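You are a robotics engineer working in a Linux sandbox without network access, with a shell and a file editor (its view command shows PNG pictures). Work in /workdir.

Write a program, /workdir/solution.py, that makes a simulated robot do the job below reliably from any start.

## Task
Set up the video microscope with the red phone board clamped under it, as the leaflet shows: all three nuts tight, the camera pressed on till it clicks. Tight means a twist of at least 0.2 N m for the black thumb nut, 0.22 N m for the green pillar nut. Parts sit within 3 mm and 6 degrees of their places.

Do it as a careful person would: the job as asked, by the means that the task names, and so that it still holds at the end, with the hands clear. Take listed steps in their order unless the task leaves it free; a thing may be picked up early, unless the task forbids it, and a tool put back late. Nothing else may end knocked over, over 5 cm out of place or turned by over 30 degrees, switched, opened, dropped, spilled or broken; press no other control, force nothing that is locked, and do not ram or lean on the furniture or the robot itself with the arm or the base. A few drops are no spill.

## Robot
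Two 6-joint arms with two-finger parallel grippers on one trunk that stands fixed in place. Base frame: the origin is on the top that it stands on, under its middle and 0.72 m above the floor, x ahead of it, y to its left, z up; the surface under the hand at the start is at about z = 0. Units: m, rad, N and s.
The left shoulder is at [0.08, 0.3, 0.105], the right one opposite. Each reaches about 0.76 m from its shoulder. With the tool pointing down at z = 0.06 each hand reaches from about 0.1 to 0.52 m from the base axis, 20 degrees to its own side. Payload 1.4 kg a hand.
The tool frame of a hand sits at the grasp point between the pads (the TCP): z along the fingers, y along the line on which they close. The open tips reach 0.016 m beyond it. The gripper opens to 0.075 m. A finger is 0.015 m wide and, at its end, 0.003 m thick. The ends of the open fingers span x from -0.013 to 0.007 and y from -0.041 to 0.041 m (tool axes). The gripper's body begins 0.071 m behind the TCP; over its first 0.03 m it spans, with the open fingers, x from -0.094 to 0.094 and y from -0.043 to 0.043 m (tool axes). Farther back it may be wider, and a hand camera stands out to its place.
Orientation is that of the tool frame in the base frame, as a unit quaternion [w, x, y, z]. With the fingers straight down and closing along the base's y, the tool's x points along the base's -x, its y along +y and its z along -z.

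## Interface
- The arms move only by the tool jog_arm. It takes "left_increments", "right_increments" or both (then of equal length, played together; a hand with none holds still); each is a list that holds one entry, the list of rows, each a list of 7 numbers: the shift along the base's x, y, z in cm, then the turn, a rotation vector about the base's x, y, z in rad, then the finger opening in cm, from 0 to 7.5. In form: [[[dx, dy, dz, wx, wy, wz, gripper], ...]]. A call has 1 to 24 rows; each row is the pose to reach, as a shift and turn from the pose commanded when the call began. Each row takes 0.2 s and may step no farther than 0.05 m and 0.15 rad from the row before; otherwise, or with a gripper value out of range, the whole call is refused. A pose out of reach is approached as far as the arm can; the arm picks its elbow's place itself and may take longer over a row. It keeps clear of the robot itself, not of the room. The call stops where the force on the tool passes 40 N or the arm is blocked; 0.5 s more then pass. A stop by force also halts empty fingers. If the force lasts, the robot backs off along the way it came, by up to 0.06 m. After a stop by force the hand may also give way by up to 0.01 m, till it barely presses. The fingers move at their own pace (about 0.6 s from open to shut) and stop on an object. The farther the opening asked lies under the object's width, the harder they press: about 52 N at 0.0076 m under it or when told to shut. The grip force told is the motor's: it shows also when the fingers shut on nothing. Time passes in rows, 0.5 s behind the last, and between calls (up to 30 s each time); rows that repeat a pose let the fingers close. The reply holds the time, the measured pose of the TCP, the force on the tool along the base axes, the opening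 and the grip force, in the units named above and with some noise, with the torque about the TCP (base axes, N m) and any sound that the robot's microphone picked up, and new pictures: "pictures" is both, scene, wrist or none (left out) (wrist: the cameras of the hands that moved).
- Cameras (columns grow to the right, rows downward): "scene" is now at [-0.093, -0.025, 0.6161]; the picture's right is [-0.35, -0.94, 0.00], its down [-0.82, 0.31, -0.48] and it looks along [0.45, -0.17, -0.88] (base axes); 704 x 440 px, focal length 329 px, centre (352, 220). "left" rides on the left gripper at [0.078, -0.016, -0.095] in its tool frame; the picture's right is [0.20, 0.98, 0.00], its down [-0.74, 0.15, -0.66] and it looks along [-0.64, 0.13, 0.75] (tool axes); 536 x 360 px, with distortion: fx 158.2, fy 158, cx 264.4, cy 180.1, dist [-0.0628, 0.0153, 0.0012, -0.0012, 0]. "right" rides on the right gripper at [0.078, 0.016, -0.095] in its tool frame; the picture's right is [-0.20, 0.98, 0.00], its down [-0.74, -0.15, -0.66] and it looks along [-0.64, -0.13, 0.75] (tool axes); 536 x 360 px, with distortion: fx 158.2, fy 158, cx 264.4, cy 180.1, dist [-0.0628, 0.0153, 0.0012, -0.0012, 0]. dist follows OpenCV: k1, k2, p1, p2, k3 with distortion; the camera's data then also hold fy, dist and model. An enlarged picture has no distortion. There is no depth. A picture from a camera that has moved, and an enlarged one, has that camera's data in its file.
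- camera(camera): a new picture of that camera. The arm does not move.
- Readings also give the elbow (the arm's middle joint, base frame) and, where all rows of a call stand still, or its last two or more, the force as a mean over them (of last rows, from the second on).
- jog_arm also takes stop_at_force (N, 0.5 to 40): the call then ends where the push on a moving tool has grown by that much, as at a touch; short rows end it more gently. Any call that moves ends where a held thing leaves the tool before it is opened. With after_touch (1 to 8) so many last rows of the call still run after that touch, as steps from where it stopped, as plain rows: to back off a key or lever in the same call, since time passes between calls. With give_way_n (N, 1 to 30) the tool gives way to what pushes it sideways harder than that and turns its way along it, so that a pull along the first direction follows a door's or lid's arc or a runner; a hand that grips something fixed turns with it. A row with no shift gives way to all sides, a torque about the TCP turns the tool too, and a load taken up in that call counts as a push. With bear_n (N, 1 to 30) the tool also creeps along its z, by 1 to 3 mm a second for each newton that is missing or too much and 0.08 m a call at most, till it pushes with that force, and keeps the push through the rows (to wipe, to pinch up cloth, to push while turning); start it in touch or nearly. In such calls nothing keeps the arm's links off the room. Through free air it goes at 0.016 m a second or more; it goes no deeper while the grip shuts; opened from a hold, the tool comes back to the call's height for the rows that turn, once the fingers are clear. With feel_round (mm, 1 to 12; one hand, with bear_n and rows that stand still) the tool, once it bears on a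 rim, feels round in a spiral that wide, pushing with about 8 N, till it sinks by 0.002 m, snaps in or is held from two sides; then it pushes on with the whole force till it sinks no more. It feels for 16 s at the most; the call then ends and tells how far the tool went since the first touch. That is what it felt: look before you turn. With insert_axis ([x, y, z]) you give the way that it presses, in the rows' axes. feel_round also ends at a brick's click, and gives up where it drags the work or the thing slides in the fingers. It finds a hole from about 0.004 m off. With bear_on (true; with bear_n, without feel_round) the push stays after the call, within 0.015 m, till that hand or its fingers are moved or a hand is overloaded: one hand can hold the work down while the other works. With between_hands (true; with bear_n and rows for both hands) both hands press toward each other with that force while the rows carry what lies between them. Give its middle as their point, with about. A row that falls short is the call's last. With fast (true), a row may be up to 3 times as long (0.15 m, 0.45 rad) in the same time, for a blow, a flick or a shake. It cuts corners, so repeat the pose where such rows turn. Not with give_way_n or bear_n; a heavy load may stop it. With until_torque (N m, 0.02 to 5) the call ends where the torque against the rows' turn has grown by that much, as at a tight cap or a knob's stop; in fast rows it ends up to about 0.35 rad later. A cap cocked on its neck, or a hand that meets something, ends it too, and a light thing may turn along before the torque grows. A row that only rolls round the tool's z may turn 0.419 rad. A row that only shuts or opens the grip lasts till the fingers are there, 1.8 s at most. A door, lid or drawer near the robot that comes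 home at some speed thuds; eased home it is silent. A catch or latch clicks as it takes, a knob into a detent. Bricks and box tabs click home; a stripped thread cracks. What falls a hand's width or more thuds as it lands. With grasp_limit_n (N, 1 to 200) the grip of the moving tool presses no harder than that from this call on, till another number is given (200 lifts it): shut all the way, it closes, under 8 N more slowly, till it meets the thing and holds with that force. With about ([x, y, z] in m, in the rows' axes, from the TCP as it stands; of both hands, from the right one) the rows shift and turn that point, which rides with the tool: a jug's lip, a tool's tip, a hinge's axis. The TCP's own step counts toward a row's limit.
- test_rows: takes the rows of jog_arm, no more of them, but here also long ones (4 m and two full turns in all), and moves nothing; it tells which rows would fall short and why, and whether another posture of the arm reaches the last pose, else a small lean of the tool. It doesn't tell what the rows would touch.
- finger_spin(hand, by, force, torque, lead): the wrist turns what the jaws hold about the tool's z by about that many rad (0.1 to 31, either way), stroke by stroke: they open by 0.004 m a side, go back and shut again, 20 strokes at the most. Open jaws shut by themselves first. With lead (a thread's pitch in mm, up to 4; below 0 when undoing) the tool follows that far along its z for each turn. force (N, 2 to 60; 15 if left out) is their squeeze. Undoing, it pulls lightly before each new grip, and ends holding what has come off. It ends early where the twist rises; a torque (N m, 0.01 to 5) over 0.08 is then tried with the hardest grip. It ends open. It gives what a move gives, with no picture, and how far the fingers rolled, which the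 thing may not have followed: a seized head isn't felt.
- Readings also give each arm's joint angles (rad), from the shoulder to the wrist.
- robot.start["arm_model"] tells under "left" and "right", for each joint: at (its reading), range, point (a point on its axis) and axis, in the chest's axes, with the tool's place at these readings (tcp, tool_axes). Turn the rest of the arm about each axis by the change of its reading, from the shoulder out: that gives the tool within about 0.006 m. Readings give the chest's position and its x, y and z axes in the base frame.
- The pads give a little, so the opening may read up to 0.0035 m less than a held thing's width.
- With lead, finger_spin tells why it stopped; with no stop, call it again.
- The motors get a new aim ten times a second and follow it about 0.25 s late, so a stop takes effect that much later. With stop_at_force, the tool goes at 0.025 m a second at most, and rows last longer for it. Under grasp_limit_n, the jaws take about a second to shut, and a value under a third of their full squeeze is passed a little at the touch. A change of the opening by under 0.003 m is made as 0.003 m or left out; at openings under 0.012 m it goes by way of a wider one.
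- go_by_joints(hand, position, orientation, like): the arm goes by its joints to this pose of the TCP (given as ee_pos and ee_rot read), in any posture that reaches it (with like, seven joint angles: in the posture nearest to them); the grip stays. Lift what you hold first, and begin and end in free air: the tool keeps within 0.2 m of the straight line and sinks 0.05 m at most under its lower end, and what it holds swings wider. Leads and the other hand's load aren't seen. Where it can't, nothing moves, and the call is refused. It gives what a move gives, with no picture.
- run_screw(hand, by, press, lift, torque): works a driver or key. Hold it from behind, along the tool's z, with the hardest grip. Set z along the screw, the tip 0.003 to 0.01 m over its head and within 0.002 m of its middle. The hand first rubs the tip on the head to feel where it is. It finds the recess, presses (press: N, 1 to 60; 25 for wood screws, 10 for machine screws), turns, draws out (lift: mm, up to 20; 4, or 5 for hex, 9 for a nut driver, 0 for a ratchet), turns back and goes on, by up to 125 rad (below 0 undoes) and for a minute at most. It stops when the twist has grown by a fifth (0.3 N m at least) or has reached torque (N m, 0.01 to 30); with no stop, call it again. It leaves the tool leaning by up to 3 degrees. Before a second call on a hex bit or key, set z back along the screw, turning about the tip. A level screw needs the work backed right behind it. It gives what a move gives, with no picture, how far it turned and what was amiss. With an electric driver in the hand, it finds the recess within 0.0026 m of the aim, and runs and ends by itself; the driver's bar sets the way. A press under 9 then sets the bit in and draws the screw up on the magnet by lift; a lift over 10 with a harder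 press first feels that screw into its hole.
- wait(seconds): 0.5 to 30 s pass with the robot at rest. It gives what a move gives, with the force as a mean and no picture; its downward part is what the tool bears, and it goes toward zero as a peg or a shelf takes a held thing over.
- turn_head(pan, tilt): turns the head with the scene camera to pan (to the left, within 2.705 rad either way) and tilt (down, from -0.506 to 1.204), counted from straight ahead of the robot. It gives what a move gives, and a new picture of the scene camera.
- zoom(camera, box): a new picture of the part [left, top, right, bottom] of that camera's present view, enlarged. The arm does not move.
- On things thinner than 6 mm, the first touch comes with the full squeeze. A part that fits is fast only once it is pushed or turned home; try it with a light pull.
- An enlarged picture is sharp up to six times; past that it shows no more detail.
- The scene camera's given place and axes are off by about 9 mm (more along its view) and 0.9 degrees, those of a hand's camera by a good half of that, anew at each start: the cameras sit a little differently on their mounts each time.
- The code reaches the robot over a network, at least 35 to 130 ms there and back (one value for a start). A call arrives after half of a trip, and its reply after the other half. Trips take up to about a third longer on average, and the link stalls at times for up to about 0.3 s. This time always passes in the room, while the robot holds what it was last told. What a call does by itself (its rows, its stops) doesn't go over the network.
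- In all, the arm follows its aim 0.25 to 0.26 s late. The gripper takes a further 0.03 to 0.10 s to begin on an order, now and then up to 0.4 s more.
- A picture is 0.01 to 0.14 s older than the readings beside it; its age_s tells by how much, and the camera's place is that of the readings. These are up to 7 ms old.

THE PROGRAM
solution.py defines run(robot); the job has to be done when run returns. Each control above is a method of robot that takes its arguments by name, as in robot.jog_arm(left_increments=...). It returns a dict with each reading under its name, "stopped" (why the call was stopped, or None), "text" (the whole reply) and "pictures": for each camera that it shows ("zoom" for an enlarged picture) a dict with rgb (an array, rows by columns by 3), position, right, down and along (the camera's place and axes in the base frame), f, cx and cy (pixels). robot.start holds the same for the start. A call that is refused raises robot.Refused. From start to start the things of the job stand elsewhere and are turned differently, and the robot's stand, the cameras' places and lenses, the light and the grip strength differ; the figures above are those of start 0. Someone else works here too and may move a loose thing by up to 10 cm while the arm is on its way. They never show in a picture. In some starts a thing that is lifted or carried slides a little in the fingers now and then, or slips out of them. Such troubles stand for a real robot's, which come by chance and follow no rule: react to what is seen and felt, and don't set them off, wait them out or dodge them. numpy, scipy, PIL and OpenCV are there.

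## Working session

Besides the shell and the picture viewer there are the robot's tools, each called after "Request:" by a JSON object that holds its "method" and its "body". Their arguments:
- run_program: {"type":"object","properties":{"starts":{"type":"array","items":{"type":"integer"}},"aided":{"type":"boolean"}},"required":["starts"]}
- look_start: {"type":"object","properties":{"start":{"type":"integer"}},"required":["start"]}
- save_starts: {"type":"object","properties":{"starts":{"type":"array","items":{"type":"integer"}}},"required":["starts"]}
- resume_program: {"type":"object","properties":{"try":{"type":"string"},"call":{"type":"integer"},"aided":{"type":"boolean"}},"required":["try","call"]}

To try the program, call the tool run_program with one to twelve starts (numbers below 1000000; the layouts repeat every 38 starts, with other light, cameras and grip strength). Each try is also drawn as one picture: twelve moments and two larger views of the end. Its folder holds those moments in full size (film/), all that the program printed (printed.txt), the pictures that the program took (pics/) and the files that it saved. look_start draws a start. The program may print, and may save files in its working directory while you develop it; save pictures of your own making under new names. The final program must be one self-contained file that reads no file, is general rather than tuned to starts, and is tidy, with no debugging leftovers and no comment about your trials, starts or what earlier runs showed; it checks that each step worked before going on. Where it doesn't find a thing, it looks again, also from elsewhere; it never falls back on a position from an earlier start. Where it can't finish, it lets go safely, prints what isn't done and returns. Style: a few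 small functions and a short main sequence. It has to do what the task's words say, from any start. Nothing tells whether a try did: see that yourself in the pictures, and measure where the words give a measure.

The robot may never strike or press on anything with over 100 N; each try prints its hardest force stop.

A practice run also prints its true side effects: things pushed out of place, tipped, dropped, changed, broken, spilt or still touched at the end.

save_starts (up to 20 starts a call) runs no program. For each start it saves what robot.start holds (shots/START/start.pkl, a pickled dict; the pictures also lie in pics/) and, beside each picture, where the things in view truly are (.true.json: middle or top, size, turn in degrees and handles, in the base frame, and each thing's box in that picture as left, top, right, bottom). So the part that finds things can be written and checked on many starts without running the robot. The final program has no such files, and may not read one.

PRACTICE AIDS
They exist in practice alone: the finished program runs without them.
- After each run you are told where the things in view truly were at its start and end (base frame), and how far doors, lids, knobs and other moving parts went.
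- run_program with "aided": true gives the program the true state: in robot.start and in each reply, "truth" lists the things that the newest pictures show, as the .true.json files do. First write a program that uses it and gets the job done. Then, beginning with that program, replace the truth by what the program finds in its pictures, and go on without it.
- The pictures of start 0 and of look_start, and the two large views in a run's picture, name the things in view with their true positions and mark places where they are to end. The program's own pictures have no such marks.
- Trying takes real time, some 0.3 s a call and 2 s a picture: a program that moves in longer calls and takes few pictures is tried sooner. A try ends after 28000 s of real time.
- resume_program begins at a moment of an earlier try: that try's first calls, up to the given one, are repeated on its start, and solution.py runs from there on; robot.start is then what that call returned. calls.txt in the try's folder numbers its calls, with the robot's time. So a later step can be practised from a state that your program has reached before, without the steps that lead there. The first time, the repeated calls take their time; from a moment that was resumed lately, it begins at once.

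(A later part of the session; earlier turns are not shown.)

```bash
cd /workdir; grep PROBE runs/059_start85/dbg.txt | cut -c1-260; cat dev/exp/e58.py; cat /tmp/g85.py
```

```text
[5 10s] PROBE left pinch 0 tilt 0 drop 0 sweep 0 cost 0.0 [-1.29 -0.41  2.43  1.11  0.05 -0.78] 23 left hand would fall short: row 16, 17, 18, 19, 20, 21, 22, 23 (row 16: the arm would meet the robot's body; short by 0.004 m and 0.0 rad; no clear posture reach
[6 10s] PROBE left pinch 0 tilt 10 drop 0 sweep 0 cost 0.1 [-1.44 -0.55  2.48  1.09 -0.09 -0.92] 23 left hand would fall short: row 16, 17, 18, 19, 20, 21, 22, 23 (row 16: the arm would meet the robot's body; short by 0.004 m and 0.0 rad; no clear posture reac
[7 10s] PROBE left pinch 0 tilt -10 drop 0 sweep 0 cost 0.3 [-1.73 -0.19  2.32  1.16 -0.02  0.35] 23 left hand would fall short: row 23 (row 23: the arm would meet the robot's body; short by 0.005 m and 0.0 rad; no clear posture reaches the last pose from here
[8 10s] PROBE left pinch 0 tilt 20 drop 0 sweep 0 cost 0.2 [-1.64 -0.66  2.53  1.1  -0.26 -1.1 ] 23 left hand would fall short: row 16, 17, 18, 19, 20, 21, 22, 23 (row 16: the arm would meet the robot's body; short by 0.007 m and 0.0 rad; no clear posture reac
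[9 10s] PROBE left pinch 0 tilt -10 drop 0 sweep 0 cost 0.3 [-1.18 -0.25  2.37  1.16  0.15 -0.66] 23 left hand would fall short: row 16, 17, 18, 19, 20, 21, 22, 23 (row 16: the arm would meet the robot's body; short by 0.004 m and 0.0 rad; no clear posture rea
[10 10s] PROBE left pinch 1 tilt -10 drop 0 sweep 0 cost 0.3 [-1.19 -0.21  2.46  1.03  0.15 -0.66] 23 left hand would fall short: row 10, 11, 12, 13, 14, 15, 16, 17, 18, 19, 20, 21, 22, 23 (row 10: the arm would meet the robot's body; short by 0.006 m and 0.0 
[11 10s] PROBE left pinch 1 tilt 0 drop 0 sweep 0 cost 0.0 [-1.29 -0.38  2.52  0.99  0.05 -0.78] 23 left hand would fall short: row 9, 10, 11, 12, 13, 14, 15, 16, 17, 18, 19, 20, 21, 22, 23 (row 9: the arm would meet the robot's body; short by 0.004 m and 0.01
[12 10s] PROBE left pinch 0 tilt -20 drop 0 sweep 0 cost 0.7 [-1.1  -0.09  2.31  1.21  0.23 -0.56] 23 left hand would fall short: row 17, 18, 19, 20, 21, 22, 23 (row 17: the arm would meet the robot's body; short by 0.006 m and 0.0 rad; no clear posture reache
[13 10s] PROBE left pinch 1 tilt -20 drop 0 sweep 0 cost 0.7 [-1.11 -0.04  2.38  1.09  0.23 -0.56] 23 left hand would fall short: row 10, 11, 12, 13, 14, 15, 16, 17, 18, 19, 20, 21, 22, 23 (row 10: the arm would meet the robot's body; short by 0.004 m and 0.0 
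[14 10s] PROBE left pinch 0 tilt 0s-14 drop 0 sweep 0 cost 0.0 [-1.34 -0.38  2.42  1.1   0.05 -0.58] 23 left hand would fall short: row 16, 17, 18, 19, 20, 21, 22, 23 (row 16: the arm would meet the robot's body; short by 0.005 m and 0.0 rad; no clear posture 
[15 10s] PROBE left pinch 0 tilt 10s-14 drop 0 sweep 0 cost 0.1 [-1.46 -0.55  2.48  1.06 -0.06 -0.69] 23 left hand would fall short: row 16, 17, 18, 19, 20, 21, 22, 23 (row 16: the arm would meet the robot's body; short by 0.005 m and 0.0 rad; no clear posture
[16 10s] PROBE left pinch 1 tilt 0s-14 drop 0 sweep 0 cost 0.0 [-1.35 -0.35  2.51  0.97  0.05 -0.58] 23 left hand would fall short: row 9, 10, 11, 12, 13, 14, 15, 16, 17, 18, 19, 20, 21, 22, 23 (row 9: the arm would meet the robot's body; short by 0.004 m and 
[17 10s] PROBE left pinch 1 tilt -30 drop 0 sweep 0 cost 1.0 [-1.05  0.14  2.31  1.15  0.29 -0.48] 23 left hand would fall short: row 12, 13, 14, 15, 16, 17, 18, 19, 20, 21, 22, 23 (row 12: the arm would meet the robot's body; short by 0.004 m and 0.0 rad; no 
[18 10s] PROBE left pinch 0 tilt -10s-14 drop 0 sweep 0 cost 0.3 [-1.27 -0.21  2.34  1.16  0.13 -0.49] 23 left hand would fall short: row 17, 18, 19, 20, 21, 22, 23 (row 17: the arm would meet the robot's body; short by 0.006 m and 0.0 rad; no clear posture re
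[19 10s] PROBE left pinch 1 tilt -10s-14 drop 0 sweep 0 cost 0.3 [-1.27 -0.16  2.42  1.04  0.13 -0.5 ] 23 left hand would fall short: row 12, 13, 14, 15, 16, 17, 18, 19, 20, 21, 22, 23 (row 12: the arm would meet the robot's body; short by 0.008 m and 0.0 rad;
[20 10s] PROBE left pinch 0 tilt -30 drop 0 sweep 0 cost 1.0 [-1.05  0.08  2.25  1.28  0.29 -0.47] 23 left hand would fall short: row 17, 18, 19, 20, 21, 22, 23 (row 17: the arm would meet the robot's body; short by 0.006 m and 0.0 rad; no clear posture reache
[21 10s] PROBE left pinch 0 tilt -20s14 drop 0 sweep 0 cost 0.7 [-1.67  0.01  2.21  1.25 -0.02  0.15] 23 left hand would fall short: row 7, 8, 9, 10, 11, 12, 13, 14, 15, 16, 17, 18, 19, 20, 21, 22, 23 (row 7: the arm would meet the robot's body; short by 0.022
[22 10s] PROBE left pinch 0 tilt 0s-26 drop 0 sweep 0 cost 0.0 [-1.39 -0.36  2.41  1.09  0.05 -0.43] 23 every row is in reach
[23 10s] PROBE left pinch 1 tilt 0s-26 drop 0 sweep 0 cost 0.0 [-1.39 -0.33  2.49  0.97  0.05 -0.43] 23 every row is in reach
[24 10s] PROBE left pinch 1 tilt -40 drop 0 sweep 0 cost 1.4 [-1.01  0.32  2.24  1.23  0.34 -0.4 ] 23 left hand would fall short: row 14, 15, 16, 17, 18, 19, 20, 21, 22, 23 (row 14: the arm would meet the robot's body; short by 0.003 m and 0.0 rad; no clear po
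[25 10s] PROBE left pinch 0 tilt 10s-26 drop 0 sweep 0 cost 0.1 [-1.47 -0.55  2.48  1.05 -0.03 -0.5 ] 23 left hand would fall short: row 16, 17, 18, 19, 20, 21, 22, 23 (row 16: the arm would meet the robot's body; short by 0.003 m and 0.0 rad; no clear posture
[26 10s] PROBE left pinch 0 tilt 20s-14 drop 0 sweep 0 cost 0.2 [-1.62 -0.7   2.55  1.05 -0.21 -0.83] 23 left hand would fall short: row 16, 17, 18, 19, 20, 21, 22, 23 (row 16: the arm would meet the robot's body; short by 0.007 m and 0.0 rad; no clear posture
[27 10s] PROBE left pinch 0 tilt -20s-14 drop 0 sweep 0 cost 0.7 [-1.21 -0.04  2.26  1.23  0.19 -0.42] 23 left hand would fall short: row 17, 18, 19, 20, 21, 22, 23 (row 17: the arm would meet the robot's body; short by 0.003 m and 0.0 rad; no clear posture re
[28 10s] PROBE left pinch 1 tilt 10s-14 drop 0 sweep 0 cost 0.1 [-1.46 -0.53  2.58  0.94 -0.06 -0.69] 23 left hand would fall short: row 9, 10, 11, 12, 13, 14, 15, 16, 17, 18, 19, 20, 21, 22, 23 (row 9: the arm would meet the robot's body; short by 0.006 m and
[29 10s] PROBE left pinch 0 tilt -10s-26 drop 0 sweep 0 cost 0.3 [-1.33 -0.18  2.32  1.16  0.1  -0.36] 23 left hand would fall short: row 22, 23 (row 22: the arm would meet the robot's body; short by 0.006 m and 0.0 rad; no clear posture reaches the last pose 
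[30 10s] PROBE left pinch 1 tilt -20s-14 drop 0 sweep 0 cost 0.7 [-1.21  0.02  2.33  1.11  0.19 -0.42] 23 left hand would fall short: row 15, 16, 17, 18, 19, 20, 21, 22, 23 (row 15: the arm would meet the robot's body; short by 0.004 m and 0.0 rad; no clear po
[31 10s] PROBE left pinch 1 tilt 10s-26 drop 0 sweep 0 cost 0.1 [-1.47 -0.52  2.58  0.92 -0.03 -0.5 ] 23 left hand would fall short: row 9, 10, 11, 12, 13, 14, 15, 16, 17, 18, 19, 20, 21, 22, 23 (row 9: the arm would meet the robot's body; short by 0.005 m and
[32 10s] PROBE left pinch 1 tilt -10s-26 drop 0 sweep 0 cost 0.3 [-1.34 -0.14  2.4   1.04  0.1  -0.37] 23 every row is in reach
[33 10s] PROBE left pinch 0 tilt 20s-26 drop 0 sweep 0 cost 0.2 [-1.6  -0.73  2.56  1.02 -0.15 -0.61] 23 left hand would fall short: row 16, 17, 18, 19, 20, 21, 22, 23 (row 16: the arm would meet the robot's body; short by 0.007 m and 0.0 rad; no clear posture
[34 10s] PROBE left pinch 0 tilt -40 drop 0 sweep 0 cost 1.4 [-1.01  0.25  2.19  1.34  0.34 -0.39] 23 left hand would fall short: row 17, 18, 19, 20, 21, 22, 23 (row 17: the arm would meet the robot's body; short by 0.005 m and 0.0 rad; no clear posture reache
[35 10s] PROBE left pinch 0 tilt -20s-26 drop 0 sweep 0 cost 0.7 [-1.29 -0.    2.23  1.24  0.15 -0.31] 23 left hand would fall short: row 21, 22, 23 (row 21: the arm would meet the robot's body; short by 0.004 m and 0.0 rad; no clear posture reaches the last p
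[36 10s] PROBE left pinch 0 tilt -20s26 drop 0 sweep 0 cost 0.7 [-1.58  0.03  2.2   1.25  0.02  0.05] 23 every row is in reach
[37 10s] PROBE left pinch 1 tilt -30s-14 drop 0 sweep 0 cost 1.0 [-1.17  0.19  2.25  1.19  0.23 -0.36] 23 left hand would fall short: row 17, 18, 19, 20, 21, 22, 23 (row 17: the arm would meet the robot's body; short by 0.006 m and 0.0 rad; no clear posture re
[38 10s] PROBE left pinch 1 tilt -20s-26 drop 0 sweep 0 cost 0.7 [-1.3   0.05  2.3   1.12  0.15 -0.31] 23 every row is in reach
[39 10s] PROBE left pinch 0 tilt -30s-14 drop 0 sweep 0 cost 1.0 [-1.17  0.14  2.19  1.3   0.23 -0.35] 23 left hand would fall short: row 18, 19, 20, 21, 22, 23 (row 18: the arm would meet the robot's body; short by 0.006 m and 0.0 rad; no clear posture reache
[40 10s] PROBE left pinch 1 tilt -30s-26 drop 0 sweep 0 cost 1.0 [-1.27  0.22  2.21  1.21  0.18 -0.27] 23 every row is in reach
[41 10s] PROBE left pinch 1 tilt -40s-14 drop 0 sweep 0 cost 1.4 [-1.15  0.37  2.17  1.27  0.27 -0.3 ] 23 every row is in reach
[42 10s] PROBE left pinch 0 tilt -30s-26 drop 0 sweep 0 cost 1.0 [-1.27  0.17  2.15  1.32  0.18 -0.26] 23 left hand would fall short: row 20, 21, 22, 23 (row 20: the arm would meet the robot's body; short by 0.003 m and 0.0 rad; no clear posture reaches the la
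[43 10s] PROBE left pinch 0 tilt -40s-14 drop 0 sweep 0 cost 1.4 [-1.14  0.3   2.12  1.38  0.27 -0.3 ] 23 left hand would fall short: row 9, 18, 19, 20, 21, 22, 23 (row 9: joint 4 at its end (1 is at the shoulder); short by 0.007 m and 0.07 rad; no clear postu
[44 10s] PROBE left pinch 1 tilt -40s-26 drop 0 sweep 0 cost 1.4 [-1.25  0.4   2.12  1.3   0.21 -0.22] 23 every row is in reach
exec(MAIN1)
def lag(arm,tag):
    g=gap(fk(arm.reading),fk(arm.aim)); L('LAG',tag,f'{norm(g[:3]):.1f}',fmt(g),'joints',(1000*(arm.aim-arm.reading)).round(),'q',arm.q,'F',arm.force)
def probe(bench):
    arm=bench.arms[0]
    for name,q,opening in PROBES:
        q=np.array(q); T=fk(q); down=[ik(backed(T,b)) for b in np.arange(45,-13,-4.0)]
        if any(d is None for d in down): continue
        mid=np.r_[q[0],PARKED[1:5],q[5]]
        path=[*np.linspace(arm.aim,mid,4)[1:],*np.linspace(mid,down[0],7)[1:-1],*down]
        rows=[[*map(float,gap(fk(arm.aim),fk(p))*(0.1,0.1,0.1,1,1,1)),opening/10] for p in path]
        try: t=bench.robot.test_rows(left_increments=[rows])['text']
        except bench.robot.Refused as e: t='refused '+str(e)
        L('PROBE',name,q,len(rows),t[:700].replace('\n',' | '))
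def run(robot):
    robot=Spy(robot)
    try:
        D.bench=bench=Bench(robot); add_kit(bench); parts=bench.parts
        for arm in bench.arms: rise(arm)
        probe(bench)
        globals()['rise']=lambda arm: None
        survey_table(bench); calibrate(bench); part=parts[15]
        with foreseen(bench,part):
            plans=[p for p in seatings(bench,part) if p.arm is bench.arms[0]]; plan=picks(bench,plans)[0]; goal=plan.goal
            for p in plans[:8]: L('  option',plan_str(part,p))
            for p in [p for p in seatings(bench,part) if p.arm is bench.arms[1]][:4]: L('  option',plan_str(part,p))
        L('PLAN',plan_str(part,plan)); arm=plan.arm; bench.plan=plan
        fetch(bench,plan); lag(arm,'gripped'); lift(bench,plan); lag(arm,'lifted')
        _glide=arm.glide
        def glide(T):
            try: _glide(T)
            finally: lag(arm,'glide')
        arm.glide=glide
        _take=arm.take
        def take(r):
            _take(r)
            if r.get('stopped'): g=gap(fk(arm.reading),fk(arm.aim)); L('STOPPED',r['text'][:900].replace('\n',' | '))
        arm.take=take
        try:
            bench.travel(arm,arm.joints(over(part,goal,44))); lag(arm,'swung')
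            for h in (44,24,22,10,0):
                try: arm.settle(over(part,goal,h),1.5)
                except Trouble as t: L('TROUBLE',t); lag(arm,'after stop')
            arm.line(over(part,goal,44)); lag(arm,'up')
        except Trouble as t: L('TROUBLE',t)
        way=min((setting_down(bench,[plan],T) for T in free_spots(bench,part)),key=lambda w:w.cost)
        bench.travel(arm,arm.joints(arm.raised(touchdown(bench,way),STANDOFF))); lag(arm,'over spot')
        tool=touchdown(bench,way); arm.glide(lifted(tool,6))
        for d in range(0,60,3):
            try: arm.line(lifted(tool,-d),3.0); arm.send([arm.target]*6); lag(arm,f'press {d}')
            except Trouble as t: L('TROUBLE',t); break
        L('DONE')
    except Exception: L('FAILED',traceback.format_exc())
PROBES=[('left pinch 0 tilt 0 drop 0 sweep 0 cost 0.0', [-1.2911, -0.4122, 2.434, 1.1127, 0.0471, -0.7772], 43), ('left pinch 0 tilt 10 drop 0 sweep 0 cost 0.1', [-1.4405, -0.5538, 2.483, 1.0946, -0.0899, -0.9199], 43), ('left pinch 0 tilt -10 drop 0 sweep 0 cost 0.3', [-1.7306, -0.1924, 2.3237, 1.1622, -0.0216, 0.3495], 43), ('left pinch 0 tilt 20 drop 0 sweep 0 cost 0.2', [-1.6402, -0.6579, 2.5254, 1.0998, -0.2646, -1.1015], 43), ('left pinch 0 tilt -10 drop 0 sweep 0 cost 0.3', [-1.1826, -0.2538, 2.3727, 1.1574, 0.1512, -0.6601], 43), ('left pinch 1 tilt -10 drop 0 sweep 0 cost 0.3', [-1.1854, -0.2098, 2.4551, 1.0307, 0.1516, -0.6629], 43), ('left pinch 1 tilt 0 drop 0 sweep 0 cost 0.0', [-1.2925, -0.3761, 2.5243, 0.9862, 0.0471, -0.7786], 43), ('left pinch 0 tilt -20 drop 0 sweep 0 cost 0.7', [-1.1045, -0.087, 2.31, 1.2128, 0.2303, -0.5602], 43), ('left pinch 1 tilt -20 drop 0 sweep 0 cost 0.7', [-1.1083, -0.0356, 2.3828, 1.0879, 0.2314, -0.5639], 43), ('left pinch 0 tilt 0s-14 drop 0 sweep 0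 cost 0.0', [-1.3444, -0.3824, 2.4162, 1.1003, 0.0468, -0.5805], 56), ('left pinch 0 tilt 10s-14 drop 0 sweep 0 cost 0.1', [-1.4574, -0.5524, 2.4833, 1.0643, -0.0611, -0.6871], 56), ('left pinch 1 tilt 0s-14 drop 0 sweep 0 cost 0.0', [-1.3457, -0.3453, 2.5052, 0.9741, 0.0468, -0.5818], 56), ('left pinch 1 tilt -30 drop 0 sweep 0 cost 1.0', [-1.053, 0.141, 2.3093, 1.1546, 0.293, -0.476], 43), ('left pinch 0 tilt -10s-14 drop 0 sweep 0 cost 0.3', [-1.2651, -0.2088, 2.339, 1.1605, 0.1259, -0.4938], 56), ('left pinch 1 tilt -10s-14 drop 0 sweep 0 cost 0.3', [-1.2679, -0.1644, 2.4194, 1.0355, 0.1263, -0.4965], 56), ('left pinch 0 tilt -30 drop 0 sweep 0 cost 1.0', [-1.0491, 0.0821, 2.2483, 1.2754, 0.2913, -0.4723], 43), ('left pinch 0 tilt -20s14 drop 0 sweep 0 cost 0.7', [-1.67, 0.0128, 2.214, 1.248, -0.0226, 0.1549], 56), ('left pinch 0 tilt 0s-26 drop 0 sweep 0 cost 0.0', [-1.3906, -0.3647, 2.4051, 1.0933, 0.0464, -0.4267], 66), ('left pinch 1 tilt 0s-26 drop 0 sweep 0 cost 0.0', [-1.3918, -0.3271, 2.4934, 0.9674, 0.0464, -0.4279], 66), ('left pinch 1 tilt -40 drop 0 sweep 0 cost 1.4', [-1.0141, 0.3171, 2.2357, 1.2284, 0.3415, -0.3954], 43), ('left pinch 0 tilt 10s-26 drop 0 sweep 0 cost 0.1', [-1.4732, -0.5514, 2.4835, 1.0458, -0.0343, -0.5042], 66), ('left pinch 0 tilt 20s-14 drop 0 sweep 0 cost 0.2', [-1.6194, -0.704, 2.5459, 1.0484, -0.2093, -0.8259], 56), ('left pinch 0 tilt -20s-14 drop 0 sweep 0 cost 0.7', [-1.2089, -0.035, 2.2627, 1.2295, 0.1852, -0.4198], 56), ('left pinch 1 tilt 10s-14 drop 0 sweep 0 cost 0.1', [-1.4562, -0.5254, 2.58, 0.9404, -0.0609, -0.6859], 56), ('left pinch 0 tilt -10s-26 drop 0 sweep 0 cost 0.3', [-1.3338, -0.1825, 2.3182, 1.1633, 0.1045, -0.3638], 66), ('left pinch 1 tilt -20s-14 drop 0 sweep 0 cost 0.7', [-1.2127, 0.0158, 2.3333, 1.1077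, 0.1864, -0.4235], 56), ('left pinch 1 tilt 10s-26 drop 0 sweep 0 cost 0.1', [-1.4719, -0.5242, 2.5802, 0.9219, -0.034, -0.5029], 66), ('left pinch 1 tilt -10s-26 drop 0 sweep 0 cost 0.3', [-1.3365, -0.138, 2.3975, 1.0393, 0.1049, -0.3665], 66), ('left pinch 0 tilt 20s-26 drop 0 sweep 0 cost 0.2', [-1.5969, -0.7337, 2.5591, 1.0158, -0.1503, -0.6061], 66), ('left pinch 0 tilt -40 drop 0 sweep 0 cost 1.4', [-1.0107, 0.2503, 2.1895, 1.3423, 0.3394, -0.3925], 43), ('left pinch 0 tilt -20s-26 drop 0 sweep 0 cost 0.7', [-1.2938, -0.0048, 2.2337, 1.2406, 0.1475, -0.3101], 66), ('left pinch 0 tilt -20s26 drop 0 sweep 0 cost 0.7', [-1.584, 0.0251, 2.2024, 1.2528, 0.0167, 0.0479], 66), ('left pinch 1 tilt -30s-14 drop 0 sweep 0 cost 1.0', [-1.1735, 0.1931, 2.2484, 1.1872, 0.2326, -0.3585], 56), ('left pinch 1 tilt -20s-26 drop 0 sweep 0 cost 0.7', [-1.2977, 0.0455, 2.3029, 1.1207, 0.1488, -0.3138], 66), ('left pinch 0 tilt -30s-14 drop 0 sweep 0 cost 1.0', [-1.1693, 0.1361, 2.1896, 1.3037, 0.2306, -0.3547], 56), ('left pinch 1 tilt -30s-26 drop 0 sweep 0 cost 1.0', [-1.2703, 0.2235, 2.2112, 1.2077, 0.1825, -0.2669], 66), ('left pinch 1 tilt -40s-14 drop 0 sweep 0 cost 1.4', [-1.146, 0.367, 2.166, 1.2713, 0.2689, -0.2988], 56), ('left pinch 0 tilt -30s-26 drop 0 sweep 0 cost 1.0', [-1.2659, 0.1675, 2.1537, 1.3218, 0.1804, -0.263], 66), ('left pinch 0 tilt -40s-14 drop 0 sweep 0 cost 1.4', [-1.1423, 0.303, 2.1216, 1.3804, 0.2666, -0.2958], 56), ('left pinch 1 tilt -40s-26 drop 0 sweep 0 cost 1.4', [-1.2511, 0.3963, 2.1233, 1.2979, 0.2091, -0.2236], 66)]exec(open('/workdir/dev/ck.py').read())
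bench,stand,parts=load_ck('/workdir/runs/058_start85/ck_6_426.z')
part=parts[6]; arm=bench.arms[0]
print(part.T[:3,3], math.degrees(yaw_of(part.T)), arm.mount.T[:3,3], arm.offset)
ps=picks(bench,[p for p in holds(bench,part)],20)
for pl in ps:
    T=part.T@pl.pick_turn@pl.approach; q=pl.arm.joints(T); a=pl.arm
    balls=a.balls(q,pl.opening); r=padded(balls[:,3]); out=[]
    for nm,(sh,U) in dict(footzone=(FOOT_ZONE,a.foot),foot=(FOOT,a.foot),mast=MAST,col=(COLUMN_ZONE,a.foot)).items():
        d=sh.distance(apply(inv(U),balls[:,:3]))-r; k=d.argmin(); out.append(f'{nm} {d[k]:.0f}@{k}')
    upper = apply(inv(a.mount.T @ pose(links(q)[0], rz(q[0]) @ ry(q[1]))), balls[8:, :3]); d=UPPER_LINK.distance(upper)-r[8:]
    qr=q-a.offset; balls2=np.c_[apply(a.foot,apply(inv(a.mount.T),a.balls(qr,pl.opening)[:,:3])),balls[:,3]]
    d2=[(sh.distance(apply(inv(U),balls2[:,:3]))-r).min() for sh,U in ((FOOT_ZONE,a.foot),MAST,(COLUMN_ZONE,a.foot))]
    print(plan_str(part,pl),q.round(2),out,f'upper {d.min():.0f}@{8+d.argmin()}','read',np.round(d2),'tcp',T[:3,3].round(),'cam',(T@a.camera.local)[:3,3].round(),len(balls))
```

```bash
cd /workdir; grep -E "LAG|TROUBLE|STOPPED|PLAN" runs/059_start81/dbg.txt | cut -c1-420 | head -50; grep -n "FOOT\|MAST\|COLUMN" dev/src/15_models.py
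```

```text
[94 87s] PLAN left pinch 4 tilt 56 drop 0 sweep 0 cost 0.9
[105 114s] LAG gripped 0.7 (0.1 -0.4 0.5 | 0.2 -0.1 0.1) joints [-4. -1. -2.  3. -7.  0.] q [-0.49 -0.08  2.51 -0.25  0.3   0.21] F [0.11 0.3  0.01]
[108 115s] LAG lifted 12.8 (5.1 -3.6 11.2 | -1.1 -2.1 0.2) joints [ -4.  -8. -10. -24.  -7.  -2.] q [-0.49 -0.15  2.44 -0.07  0.31  0.22] F [ 0.2 -0.2 -2.9]
[109 120s] LAG swung 10.1 (1.1 -2.4 9.8 | -1.5 -0.7 -0.1) joints [ -0.   2. -22.  -7.  -1.   4.] q [-1.18  0.53  0.94  0.75  0.29  0.22] F [-0.8  0.3 -1.8]
[110 122s] LAG glide 14.6 (0.1 -1.7 14.5 | -2.3 -0.7 -0.3) joints [  1. -11. -10. -21.   6.   1.] q [-1.18  0.54  0.93  0.76  0.29  0.22] F [ 0.4  0.8 -0.8]
[111 125s] STOPPED time: 124.9 | left_ee_pos: [0.2277, -0.2475, 0.2759] | left_ee_rot: [0.388, 0.614, 0.595, -0.344] | left_ft_force: [-0.7, 0.1, -1.4] | left_torque: [0.0, 0.01, 0.02] | left_width: 0.0136 | left_grasp_force: 59.6 | left_joint angles: [1.21, 0.513, 0.0, 0.925, 0.635, 1.292, -0.223] | left_elbow: [0.113, 0.1599, 0.3352] | right_ee_pos: [0.2972, -0.3045, 0.4951] | right_ee_rot: [0.741, -0.006, 0.672, -
[112 126s] LAG glide 0.2 (0.0 -0.0 -0.2 | 0.0 0.0 0.0) joints [-0.  0.  0.  0. -0. -0.] q [-1.18  0.53  0.94  0.75  0.3   0.22] F [ 0.14 -0.06 -0.77]
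[112 126s] TROUBLE stopped in row 9 (left hand): the arm was blocked; the commanded pose is now the measured one
[112 126s] LAG after stop 0.2 (0.0 -0.0 -0.2 | 0.0 0.0 0.0) joints [-0.  0.  0.  0. -0. -0.] q [-1.18  0.53  0.94  0.75  0.3   0.22] F [ 0.14 -0.06 -0.77]
[113 129s] STOPPED time: 129.3 | left_ee_pos: [0.2303, -0.2508, 0.2615] | left_ee_rot: [0.397, 0.613, 0.588, -0.347] | left_ft_force: [0.1, 0.1, -0.7] | left_torque: [0.03, 0.0, -0.04] | left_width: 0.0136 | left_grasp_force: 59.7 | left_joint angles: [1.208, 0.485, 0.0, 1.042, 0.524, 1.288, -0.232] | left_elbow: [0.1111, 0.1659, 0.339] | right_ee_pos: [0.2972, -0.3044, 0.4952] | right_ee_rot: [0.741, -0.006, 0.672, 
[114 131s] LAG glide 0.2 (0.0 -0.0 -0.2 | 0.0 -0.0 0.1) joints [-0.  0.  0.  0. -2. -0.] q [-1.18  0.5   1.05  0.64  0.3   0.23] F [-0.12 -0.05 -1.27]
[114 131s] TROUBLE stopped in row 9 (left hand): the arm was blocked; the commanded pose is now the measured one
[114 131s] LAG after stop 0.2 (0.0 -0.0 -0.2 | 0.0 -0.0 0.1) joints [-0.  0.  0.  0. -2. -0.] q [-1.18  0.5   1.05  0.64  0.3   0.23] F [-0.12 -0.05 -1.27]
[115 134s] STOPPED time: 133.9 | left_ee_pos: [0.2298, -0.2508, 0.2593] | left_ee_rot: [0.397, 0.612, 0.589, -0.348] | left_ft_force: [0.0, 1.3, -1.0] | left_torque: [-0.01, 0.03, -0.01] | left_width: 0.0136 | left_grasp_force: 60.2 | left_joint angles: [1.208, 0.482, 0.0, 1.058, 0.511, 1.286, -0.23] | left_elbow: [0.1109, 0.1669, 0.339] | right_ee_pos: [0.2972, -0.3044, 0.4952] | right_ee_rot: [0.741, -0.006, 0.672,
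[116 136s] LAG glide 0.2 (-0.0 0.1 -0.2 | 0.0 0.0 0.0) joints [-0.  0. -0.  1. -0.  0.] q [-1.18  0.5   1.07  0.63  0.3   0.23] F [-0.01  0.16 -1.09]
[116 136s] TROUBLE stopped in row 10 (left hand): the arm was blocked; the commanded pose is now the measured one
[116 136s] LAG after stop 0.2 (-0.0 0.1 -0.2 | 0.0 0.0 0.0) joints [-0.  0. -0.  1. -0.  0.] q [-1.18  0.5   1.07  0.63  0.3   0.23] F [-0.01  0.16 -1.09]
[117 138s] STOPPED time: 138.3 | left_ee_pos: [0.2304, -0.2509, 0.2476] | left_ee_rot: [0.398, 0.612, 0.589, -0.347] | left_ft_force: [0.3, -0.5, -0.6] | left_torque: [0.04, 0.03, 0.02] | left_width: 0.0136 | left_grasp_force: 59.9 | left_joint angles: [1.208, 0.466, 0.0, 1.131, 0.452, 1.292, -0.23] | left_elbow: [0.109, 0.17, 0.341] | right_ee_pos: [0.2972, -0.3044, 0.4952] | right_ee_rot: [0.741, -0.007, 0.671, -0.
[118 140s] LAG glide 0.2 (0.0 -0.0 -0.2 | 0.0 0.0 0.0) joints [-0.  0.  0.  0. -0. -0.] q [-1.18  0.48  1.14  0.57  0.3   0.23] F [-0.16  0.22 -0.66]
[118 140s] TROUBLE stopped in row 9 (left hand): the arm was blocked; the commanded pose is now the measured one
[118 140s] LAG after stop 0.2 (0.0 -0.0 -0.2 | 0.0 0.0 0.0) joints [-0.  0.  0.  0. -0. -0.] q [-1.18  0.48  1.14  0.57  0.3   0.23] F [-0.16  0.22 -0.66]
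[119 143s] STOPPED time: 142.7 | left_ee_pos: [0.2298, -0.2515, 0.2385] | left_ee_rot: [0.396, 0.613, 0.589, -0.348] | left_ft_force: [-0.6, 0.4, -1.2] | left_torque: [0.05, -0.02, 0.0] | left_width: 0.0136 | left_grasp_force: 59.9 | left_joint angles: [1.208, 0.463, 0.0, 1.169, 0.419, 1.286, -0.23] | left_elbow: [0.109, 0.1711, 0.3409] | right_ee_pos: [0.2972, -0.3044, 0.4952] | right_ee_rot: [0.741, -0.007, 0.671, 
[120 144s] LAG glide 0.2 (0.1 0.0 -0.2 | 0.0 -0.0 -0.0) joints [ 0.  0.  0.  0. -0.  1.] q [-1.18  0.48  1.18  0.54  0.3   0.23] F [ 0.03  0.12 -0.96]
[120 144s] TROUBLE stopped in row 9 (left hand): the arm was blocked; the commanded pose is now the measured one
[120 144s] LAG after stop 0.2 (0.1 0.0 -0.2 | 0.0 -0.0 -0.0) joints [ 0.  0.  0.  0. -0.  1.] q [-1.18  0.48  1.18  0.54  0.3   0.23] F [ 0.03  0.12 -0.96]
[121 145s] LAG up 2.6 (-0.8 0.0 2.4 | -0.1 0.2 -0.0) joints [ -1.   3. -14.  10.   2.  -3.] q [-1.18  0.52  0.92  0.71  0.3   0.23] F [-0.6  2.7 -3.8]
[122 151s] LAG over spot 7.3 (4.6 2.2 5.3 | -1.2 -0.4 0.5) joints [ 14.  -2.  -6.  -8.  11. -11.] q [-0.53  0.13  2.19 -0.15 -0.02  0.01] F [ 1.3 -0.3 -0.3]
[123 153s] LAG glide 4.3 (2.9 -0.2 3.3 | -0.9 -0.2 -0.1) joints [ 8.  1. -7. -4. 14. -6.] q [-0.53  0.18  2.24 -0.26 -0.02  0.01] F [ 0.2 -0.3 -0.8]
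[125 156s] LAG press 0 3.3 (3.2 -0.3 -0.8 | -0.9 -0.1 -0.1) joints [  9.  11.  -1. -20.  14.  -6.] q [-0.53  0.18  2.25 -0.27 -0.02  0.01] F [ 0.13 -0.21 -0.89]
[127 159s] LAG press 3 3.5 (3.3 -0.1 -1.0 | -0.8 -0.1 -0.1) joints [  9.  12.  -2. -19.  15.  -6.] q [-0.53  0.19  2.25 -0.29 -0.02  0.01] F [-0.2  -0.07 -0.62]
[129 161s] LAG press 6 3.5 (3.0 -0.1 -1.7 | -0.8 0.0 -0.1) joints [  9.  13.  -1. -18.  14.  -6.] q [-0.53  0.2   2.26 -0.3  -0.02  0.01] F [-0.09 -0.01 -0.75]
[131 164s] LAG press 9 5.4 (2.2 1.1 -4.8 | -0.4 0.6 -0.1) joints [11. 16. -1. -9. 16. -6.] q [-0.53  0.2   2.26 -0.32 -0.02  0.01] F [-0.14  0.24  0.29]
[133 166s] LAG press 12 8.2 (1.2 1.5 -8.0 | -0.2 1.0 -0.1) joints [10. 20.  1. -8. 16. -6.] q [-0.53  0.21  2.26 -0.34 -0.02  0.01] F [-0.08  0.03  0.9 ]
[135 169s] LAG press 15 11.5 (-0.4 2.2 -11.3 | 0.2 1.6 -0.2) joints [10. 22.  3. -0. 17. -6.] q [-0.53  0.21  2.27 -0.36 -0.02  0.01] F [0.01 0.05 1.48]
[137 171s] LAG press 18 14.9 (-1.3 3.0 -14.6 | 0.5 2.1 -0.1) joints [10. 26.  2.  8. 16. -6.] q [-0.53  0.22  2.27 -0.38 -0.02  0.01] F [0.21 0.09 2.2 ]
[139 174s] LAG press 21 18.0 (-2.0 3.3 -17.6 | 0.8 2.5 -0.1) joints [ 9. 31.  2. 12. 15. -6.] q [-0.53  0.22  2.28 -0.39 -0.02  0.01] F [-0.69  0.58  2.59]
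[141 176s] LAG press 24 21.3 (-3.0 3.5 -20.8 | 1.1 3.1 -0.1) joints [ 9. 35.  2. 19. 15. -6.] q [-0.53  0.22  2.28 -0.41 -0.02  0.01] F [-0.52  0.27  3.03]
[143 179s] LAG press 27 24.9 (-4.3 5.0 -24.0 | 1.4 3.6 -0.1) joints [10. 37.  6. 23. 16. -6.] q [-0.53  0.23  2.28 -0.43 -0.02  0.01] F [-1.09  0.6   3.23]
[145 181s] LAG press 30 28.6 (-6.3 6.3 -27.2 | 1.9 4.2 -0.1) joints [10. 36.  9. 35. 15. -6.] q [-0.53  0.24  2.28 -0.46 -0.02  0.01] F [-0.79  0.56  3.13]
[147 184s] LAG press 33 31.9 (-7.8 6.6 -30.2 | 2.1 4.6 -0.1) joints [ 9. 38. 12. 38. 15. -6.] q [-0.53  0.25  2.28 -0.47 -0.02  0.01] F [-1.28  0.61  3.76]
[149 186s] LAG press 36 35.6 (-9.1 7.9 -33.6 | 2.4 5.1 -0.1) joints [10. 41. 15. 43. 15. -6.] q [-0.53  0.25  2.28 -0.49 -0.02  0.01] F [-0.72  0.3   4.17]
[151 189s] LAG press 39 38.6 (-9.7 8.2 -36.5 | 2.6 5.4 -0.1) joints [ 9. 46. 18. 40. 15. -6.] q [-0.53  0.26  2.28 -0.5  -0.02  0.01] F [-0.33  0.06  7.65]
[153 191s] LAG press 42 40.8 (-9.6 7.9 -38.8 | 2.6 5.3 -0.2) joints [ 9. 54. 20. 29. 15. -6.] q [-0.53  0.26  2.29 -0.5  -0.02  0.01] F [-1.69  0.77  9.75]
[155 194s] LAG press 45 43.1 (-9.7 7.6 -41.3 | 2.6 5.3 -0.2) joints [ 8. 62. 23. 18. 15. -6.] q [-0.53  0.26  2.29 -0.5  -0.02  0.01] F [-3.46  1.98 12.28]
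[157 196s] LAG press 48 45.5 (-9.7 7.9 -43.8 | 2.6 5.3 -0.2) joints [ 9. 69. 26.  7. 15. -6.] q [-0.53  0.26  2.29 -0.5  -0.02  0.01] F [-4.13  2.24 15.17]
[159 199s] LAG press 51 47.9 (-9.6 7.4 -46.3 | 2.5 5.3 -0.2) joints [ 8. 78. 28. -4. 15. -6.] q [-0.53  0.26  2.29 -0.51 -0.02  0.01] F [-7.04  3.69 16.42]
[161 201s] LAG press 54 50.5 (-9.6 7.3 -49.1 | 2.6 5.3 -0.1) joints [  7.  87.  30. -15.  13.  -6.] q [-0.53  0.27  2.29 -0.51 -0.02  0.01] F [-5.71  3.21 18.65]
[163 204s] LAG press 57 52.7 (-9.2 7.6 -51.3 | 2.6 5.2 -0.2) joints [  9.  96.  32. -26.  15.  -4.] q [-0.53  0.27  2.29 -0.51 -0.02  0.01] F [-6.5   3.84 22.49]
97:FOOT = Shape([bar(40, 0, 135), Solid(rect(-37, 37, -101, 101), 0, 8, BLACK, edges=False)])
98:FOOT_ZONE, COLUMN_ZONE = Zone((0, -68, 42), (0, 68, 42), 42), Zone((0, 0, 60), (0, 0, 100), 58)    # the robot keeps out of these
99:MAST = Shape([bar(54, 0, 15), bar(38, 15, 70), bar(24, 50, 560, at=pose(R=ry(-0.31)))]), pose((14, 0, 0))
```

```bash
cd /workdir; ls runs/058_start81 | head -30; awk -F'[][ ]' '$2>=1082 && $2<=1150' runs/058_start81/dbg.txt | cut -c1-260 | head -90
```

```text
calls.txt
ck_0_136.z
ck_10_803.z
ck_11_845.z
ck_12_879.z
ck_13_985.z
ck_14_1032.z
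ck_15_1082.z
ck_1_175.z
ck_2_225.z
ck_3_283.z
ck_4_343.z
ck_5_438.z
ck_6_567.z
ck_7_619.z
ck_8_666.z
ck_9_729.z
dbg.txt
film
film.png
obs.pkl
pics
printed.txt
s0001.jpg
s0002.jpg
s0003.jpg
s0004.jpg
s0005.jpg
s0006.jpg
s0007.jpg
[1082 2019s] see#660 s zoom lens: ok sc 1.00 n 248 moved (0.3 -0.4 0.2 | -0.3 -0.3 -0.2) sd (0.2 0.2 0.3 | 0.2 0.2 0.9) px/mm 3.5
[1082 2019s] see#661 s blue camera: ok sc 0.78 n 194 moved (-0.1 -0.1 -0.1 | -0.4 0.2 -0.0) sd (0.3 0.3 0.3 | 0.3 0.3 1.2) px/mm 3.8
[1082 2019s] RESULT blue camera True (-0.2 0.1 -0.0 | -0.0 0.7 -0.0)
[1082 2019s] CHECKPOINT 15 1082
[1082 2019s] ===== monitor left pinch 4 tilt 58 drop 0 sweep 0 cost 0.9  from [419.  57.   4.] cpu 0 LEAN 0.00 j3 0.127
[1085 2027s]   grip (27,) width 27.3 squeeze 0.1
[1087 2032s] see#662 l monitor: ok sc 0.76 n 166 moved (1.1 1.2 2.3 | 0.0 -0.4 1.8) sd (3.0 2.6 3.3 | 0.4 0.6 1.3) px/mm 2.2
[1088 2034s]   settle l 1 calls, miss (1.9 1.4 -3.6 | -0.2 0.0 -0.3) F [ 0.4 -0.4 -0.3] sag 
[1089 2034s] see#663 l monitor: ok sc 0.91 n 160 moved (-2.0 1.0 -0.5 | 0.2 0.5 -1.6) sd (1.4 1.4 0.7 | 0.3 0.3 1.2) px/mm 2.4
[1091 2039s]   settle l 2 calls, miss (0.8 -0.2 0.4 | -0.0 -0.0 0.0) F [-0.1 -0.4  0.5] sag [-10. -11.  -3.  15. -13.  -6.]
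[1092 2040s]   grip (0, 200) width 13.6 squeeze 60.2
[1094 2042s] see#664 l monitor: ok sc 0.71 n 122 moved (-0.3 -0.5 -0.1 | 0.1 0.6 -0.6) sd (0.7 0.8 1.2 | 0.9 0.8 0.4) px/mm 2.3
[1096 2044s] see#665 s monitor: ok sc 0.96 n 464 moved (0.6 -1.0 0.1 | 0.1 -0.6 -0.0) sd (1.3 1.4 0.9 | 0.4 0.4 0.4) px/mm 2.9
[1096 2044s] in hand (0.6 -0.4 -0.2 | 0.4 0.3 0.1)
[1097 2049s] attend 238 mm 79 deg
[1099 2051s] see#666 s stand: ok sc 0.93 n 427 moved (0.0 0.3 0.1 | -0.0 0.1 -0.0) sd (0.6 0.6 0.4 | 0.2 0.2 0.2) px/mm 1.5
[1100 2051s] see#667 l monitor: ok sc 0.85 n 108 moved (-0.3 -0.1 0.1 | 0.0 0.2 -0.1) sd (0.3 0.7 0.7 | 0.8 0.3 0.3) px/mm 2.3
[1101 2051s] see#668 l stand: NO sc 0.00 n 0 moved (0.0 0.0 0.0 | 0.0 0.0 0.0) sd (3.7 3.2 2.7 | 0.6 0.5 0.5) px/mm 4.0
[1101 2051s] see#669 l monitor bracket: ok sc 0.79 n 68 moved (-0.6 -2.4 2.8 | -2.2 0.1 -0.5) sd (2.8 2.1 3.0 | 1.0 1.0 1.0) px/mm 1.8
[1101 2051s] see#670 l monitor: ok sc 0.82 n 119 moved (-0.2 0.3 -0.1 | 0.2 0.2 -0.1) sd (0.2 0.5 0.3 | 0.4 0.2 0.2) px/mm 1.6
[1102 2051s] see#671 s stand: NO sc 0.00 n 0 moved (0.0 0.0 0.0 | 0.0 0.0 0.0) sd (0.2 0.2 0.3 | 0.2 0.2 0.2) px/mm 2.3
[1102 2051s] see#672 s monitor bracket: ok sc 0.79 n 393 moved (-0.5 -0.3 -1.0 | -0.6 0.5 0.3) sd (0.3 0.3 0.6 | 0.3 0.4 0.4) px/mm 2.3
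[1102 2051s] see#673 s monitor: ok sc 0.95 n 471 moved (0.3 -0.5 0.9 | 0.1 -0.9 0.0) sd (0.4 0.7 0.5 | 0.4 0.3 0.3) px/mm 2.5
[1103 2051s] see#674 l stand: NO sc 0.00 n 0 moved (0.0 0.0 0.0 | 0.0 0.0 0.0) sd (1.6 1.3 1.4 | 0.3 0.3 0.3) px/mm 4.2
[1103 2051s] see#675 l monitor bracket: ok sc 0.81 n 81 moved (1.1 -0.2 -2.0 | -0.6 -0.2 0.1) sd (1.3 1.0 1.4 | 0.3 0.4 0.4) px/mm 2.0
[1103 2051s] see#676 l monitor: ok sc 0.80 n 130 moved (-0.1 0.0 -0.0 | 0.1 -0.0 -0.1) sd (0.2 0.3 0.2 | 0.3 0.2 0.2) px/mm 1.7
[1106 2059s] TEXT jog_arm ['stopped in row 9 (left hand): the arm was blocked; the commanded pose is now the measured one']
[1107 2061s] TROUBLE stopped in row 9 (left hand): the arm was blocked; the commanded pose is now the measured one; trying again in ['deliver', 'carry', 'settle', 'settle', 'glide', 'send', 'send']
[1109 2062s] see#677 l monitor: ok sc 0.82 n 90 moved (0.2 -1.0 0.2 | -1.2 -0.3 0.6) sd (0.3 0.7 0.9 | 0.9 0.3 0.3) px/mm 2.3
[1110 2062s] see#678 s monitor: ok sc 0.95 n 497 moved (1.0 0.9 -0.7 | 0.8 -0.0 -0.3) sd (1.6 0.8 1.0 | 0.5 0.3 0.4) px/mm 3.1
[1110 2062s] in hand (0.9 -0.5 -0.1 | 0.4 0.0 -0.0)
[1112 2067s] see#679 l monitor: ok sc 0.79 n 120 moved (1.1 -0.3 0.4 | 0.4 0.9 -0.1) sd (0.3 0.2 0.3 | 0.2 0.3 0.2) px/mm 2.3
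[1115 2075s]   settle l 3 calls, miss (-1.0 -0.6 -2.5 | 0.3 0.5 -0.0) F [ 1.   0.5 -1. ] sag [  1.  -8.  -6. -17.   3.  -3.]
[1118 2078s]   grip (27,) width 27.3 squeeze 0.1
[1119 2080s] ===== monitor left pinch 1 tilt 62 drop 0 sweep 0 cost 0.9  from [511.  88.   0.] cpu 0 LEAN 0.00 j3 0.135
[1123 2092s] see#680 l monitor: ok sc 0.79 n 165 moved (2.0 -0.3 0.8 | 0.2 -0.2 0.8) sd (3.6 3.8 3.7 | 0.5 0.6 2.6) px/mm 2.0
[1124 2095s]   settle l 1 calls, miss (-0.5 0.8 -1.5 | 0.0 0.0 -0.1) F [ 0.9 -0.4 -0.5] sag 
[1125 2095s] see#681 l monitor: ok sc 0.86 n 172 moved (-2.4 1.9 -1.0 | -0.0 0.2 -0.6) sd (1.4 1.6 0.8 | 0.3 0.3 1.2) px/mm 2.3
[1128 2102s]   settle l 3 calls, miss (1.0 -1.0 1.2 | -0.2 -0.4 -0.1) F [ 0.5  0.2 -0.2] sag [ 0. -3.  1.  1.  2. -1.]
[1129 2103s]   grip (0, 200) width 13.3 squeeze 60.3
[1131 2105s] see#682 l monitor: ok sc 0.81 n 139 moved (1.0 -0.8 0.6 | -0.5 0.1 -0.0) sd (1.4 0.9 1.2 | 0.7 1.0 0.4) px/mm 2.1
[1133 2107s] see#683 s monitor: ok sc 0.97 n 414 moved (-1.9 0.5 -2.1 | 0.5 0.2 0.1) sd (1.5 1.9 1.0 | 0.4 0.5 0.5) px/mm 2.6
[1133 2107s] in hand (1.3 -0.1 -0.5 | 0.1 0.3 -0.2)
[1134 2112s] attend 236 mm 78 deg
[1136 2114s] see#684 s stand: ok sc 0.93 n 438 moved (0.2 -0.2 0.4 | -0.1 0.0 0.0) sd (0.6 0.6 0.5 | 0.2 0.2 0.2) px/mm 1.5
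[1137 2114s] see#685 l monitor: ok sc 0.87 n 181 moved (0.2 0.3 0.4 | -0.1 -0.2 0.6) sd (0.4 1.0 0.7 | 0.8 0.3 0.3) px/mm 2.2
[1138 2114s] see#686 l stand: NO sc 0.00 n 0 moved (0.0 0.0 0.0 | 0.0 0.0 0.0) sd (3.9 3.3 2.8 | 0.6 0.5 0.5) px/mm 5.5
[1138 2114s] see#687 l monitor bracket: ok sc 0.79 n 66 moved (-1.4 -1.5 3.3 | -0.5 -0.9 0.4) sd (3.0 2.2 3.0 | 1.0 1.0 1.0) px/mm 1.9
[1138 2114s] see#688 l monitor: ok sc 0.89 n 141 moved (0.2 -0.0 -0.0 | -0.0 -0.2 0.2) sd (0.2 0.5 0.3 | 0.5 0.2 0.2) px/mm 1.6
[1139 2114s] see#689 s stand: NO sc 0.00 n 0 moved (0.0 0.0 0.0 | 0.0 0.0 0.0) sd (0.2 0.2 0.4 | 0.2 0.2 0.2) px/mm 2.2
[1139 2114s] see#690 s monitor bracket: ok sc 0.76 n 421 moved (-0.2 -0.2 -0.8 | -0.3 1.1 -0.4) sd (0.3 0.3 0.7 | 0.7 0.5 0.4) px/mm 2.3
[1139 2114s] see#691 s monitor: ok sc 0.95 n 515 moved (0.1 3.6 0.3 | 0.5 -0.4 -0.2) sd (0.4 1.5 0.8 | 0.4 0.4 0.3) px/mm 2.5
[1141 2120s] TEXT jog_arm ['stopped in row 9 (left hand): the arm was blocked; the commanded pose is now the measured one']
[1142 2122s] TROUBLE stopped in row 9 (left hand): the arm was blocked; the commanded pose is now the measured one; trying again in ['deliver', 'carry', 'settle', 'settle', 'glide', 'send', 'send']
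[1143 2123s] TEXT jog_arm ['stopped in row 2 (left hand): the arm was blocked; the commanded pose is now the measured one']
[1144 2124s] TROUBLE stopped in row 2 (left hand): the arm was blocked; the commanded pose is now the measured one; trying again in ['recover', 'let_go', 'relax', 'line', 'send', 'send']
[1146 2127s]   grip (22,) width 22.3 squeeze 0.0
[1148 2128s] see#692 s stand: ok sc 0.93 n 436 moved (-0.0 0.0 0.1 | -0.0 0.1 0.0) sd (0.3 0.2 0.4 | 0.2 0.2 0.2) px/mm 1.5
[1149 2128s] see#693 l monitor bracket: ok sc 0.71 n 88 moved (2.4 1.7 -2.9 | -0.7 -0.3 -0.5) sd (1.5 0.9 1.1 | 0.9 0.9 0.9) px/mm 2.0
[1149 2128s] see#694 l monitor: ok sc 0.64 n 104 moved (1.4 0.5 1.3 | 0.8 -0.7 0.3) sd (0.7 0.8 1.3 | 1.2 1.2 1.2) px/mm 1.8
[1150 2128s] see#695 s monitor bracket: ok sc 0.83 n 288 moved (0.2 -0.6 -0.0 | 0.3 2.4 0.5) sd (0.3 0.3 0.6 | 0.3 0.4 0.3) px/mm 2.5
[1150 2128s] FAR #696 s monitor 0.24/541 -> 0.97/532 (0.1 7.0 5.8 | 10.0 0.6 0.3)
[1150 2128s] see#696 s monitor: ok sc 0.97 n 532 moved (0.1 7.0 5.8 | 10.0 0.6 0.3) sd (2.0 2.1 8.3 | 2.9 2.9 2.9) px/mm 2.6
```

```bash
cd /workdir; ls runs/059_start81 | head; sed -n 105,126p runs/059_start81/calls.txt | cut -c1-900; grep -n "class Spy" -A45 dev/*.py dev/exp/main1.py | cut -c1-220 | head -80
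```

```text
calls.txt
dbg.txt
film
film.png
obs.pkl
pics
printed.txt
solution.py
views.pkl
105 113.7 s jog_arm
106 115.1 s jog_arm
107 115.1 s zoom
108 115.3 s zoom
109 119.7 s jog_arm
110 122.1 s jog_arm
111 124.9 s jog_arm
112 126.5 s wait
113 129.3 s jog_arm
114 130.9 s wait
115 133.9 s jog_arm
116 135.5 s wait
117 138.3 s jog_arm
118 139.9 s wait
119 142.7 s jog_arm
120 144.3 s wait
121 145.4 s jog_arm
122 150.7 s jog_arm
123 153.4 s jog_arm
124 154.4 s jog_arm
125 156.2 s jog_arm
126 156.9 s jog_arm
```

```bash
cd /workdir; ls dev dev/exp | tr '\n' ' ' | cut -c1-1500; echo; grep -rn "class Spy" dev | head; grep -rn "blocked" runs/05[0-8]*/dbg.txt runs/04*/dbg.txt 2>/dev/null | grep TROUBLE | cut -c1-260 | awk -F: '{print $1}' | sort | uniq -c
```

```text
dev: build.py cache ck.py ed.py exp go.py kin0.py lib.py log.sh mock.py mont.py plans.sh shapes_par.py src stand_fit.pkl stands.json sum.py t_cal.py t_cal2.py t_cal3.py t_col.py t_drop.py t_fast.py t_find.py t_fing.py t_fing2.py t_kin.py t_lie.py t_miss.py t_obs.py t_parts.py t_plan.py t_refit.py t_seat.py t_stand.py t_stands.py t_tell.py t_why.py truth.py util.py views.py  dev/exp: arm0.py calib.py dbg.py drops.py e10.py e12.py e14.py e19.py e26.py e28.py e32.py e34.py e35.py e37.py e38.py e39.py e58.py main1.py stops.py upset.py wrist.py 

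dev/exp/dbg.py:6:class Spy:
      1 runs/045_start1/dbg.txt
      1 runs/055_start42/dbg.txt
      1 runs/056_start72/dbg.txt
      1 runs/056_start75/dbg.txt
      5 runs/057_start195/dbg.txt
     13 runs/058_start81/dbg.txt
     21 runs/058_start83/dbg.txt
```

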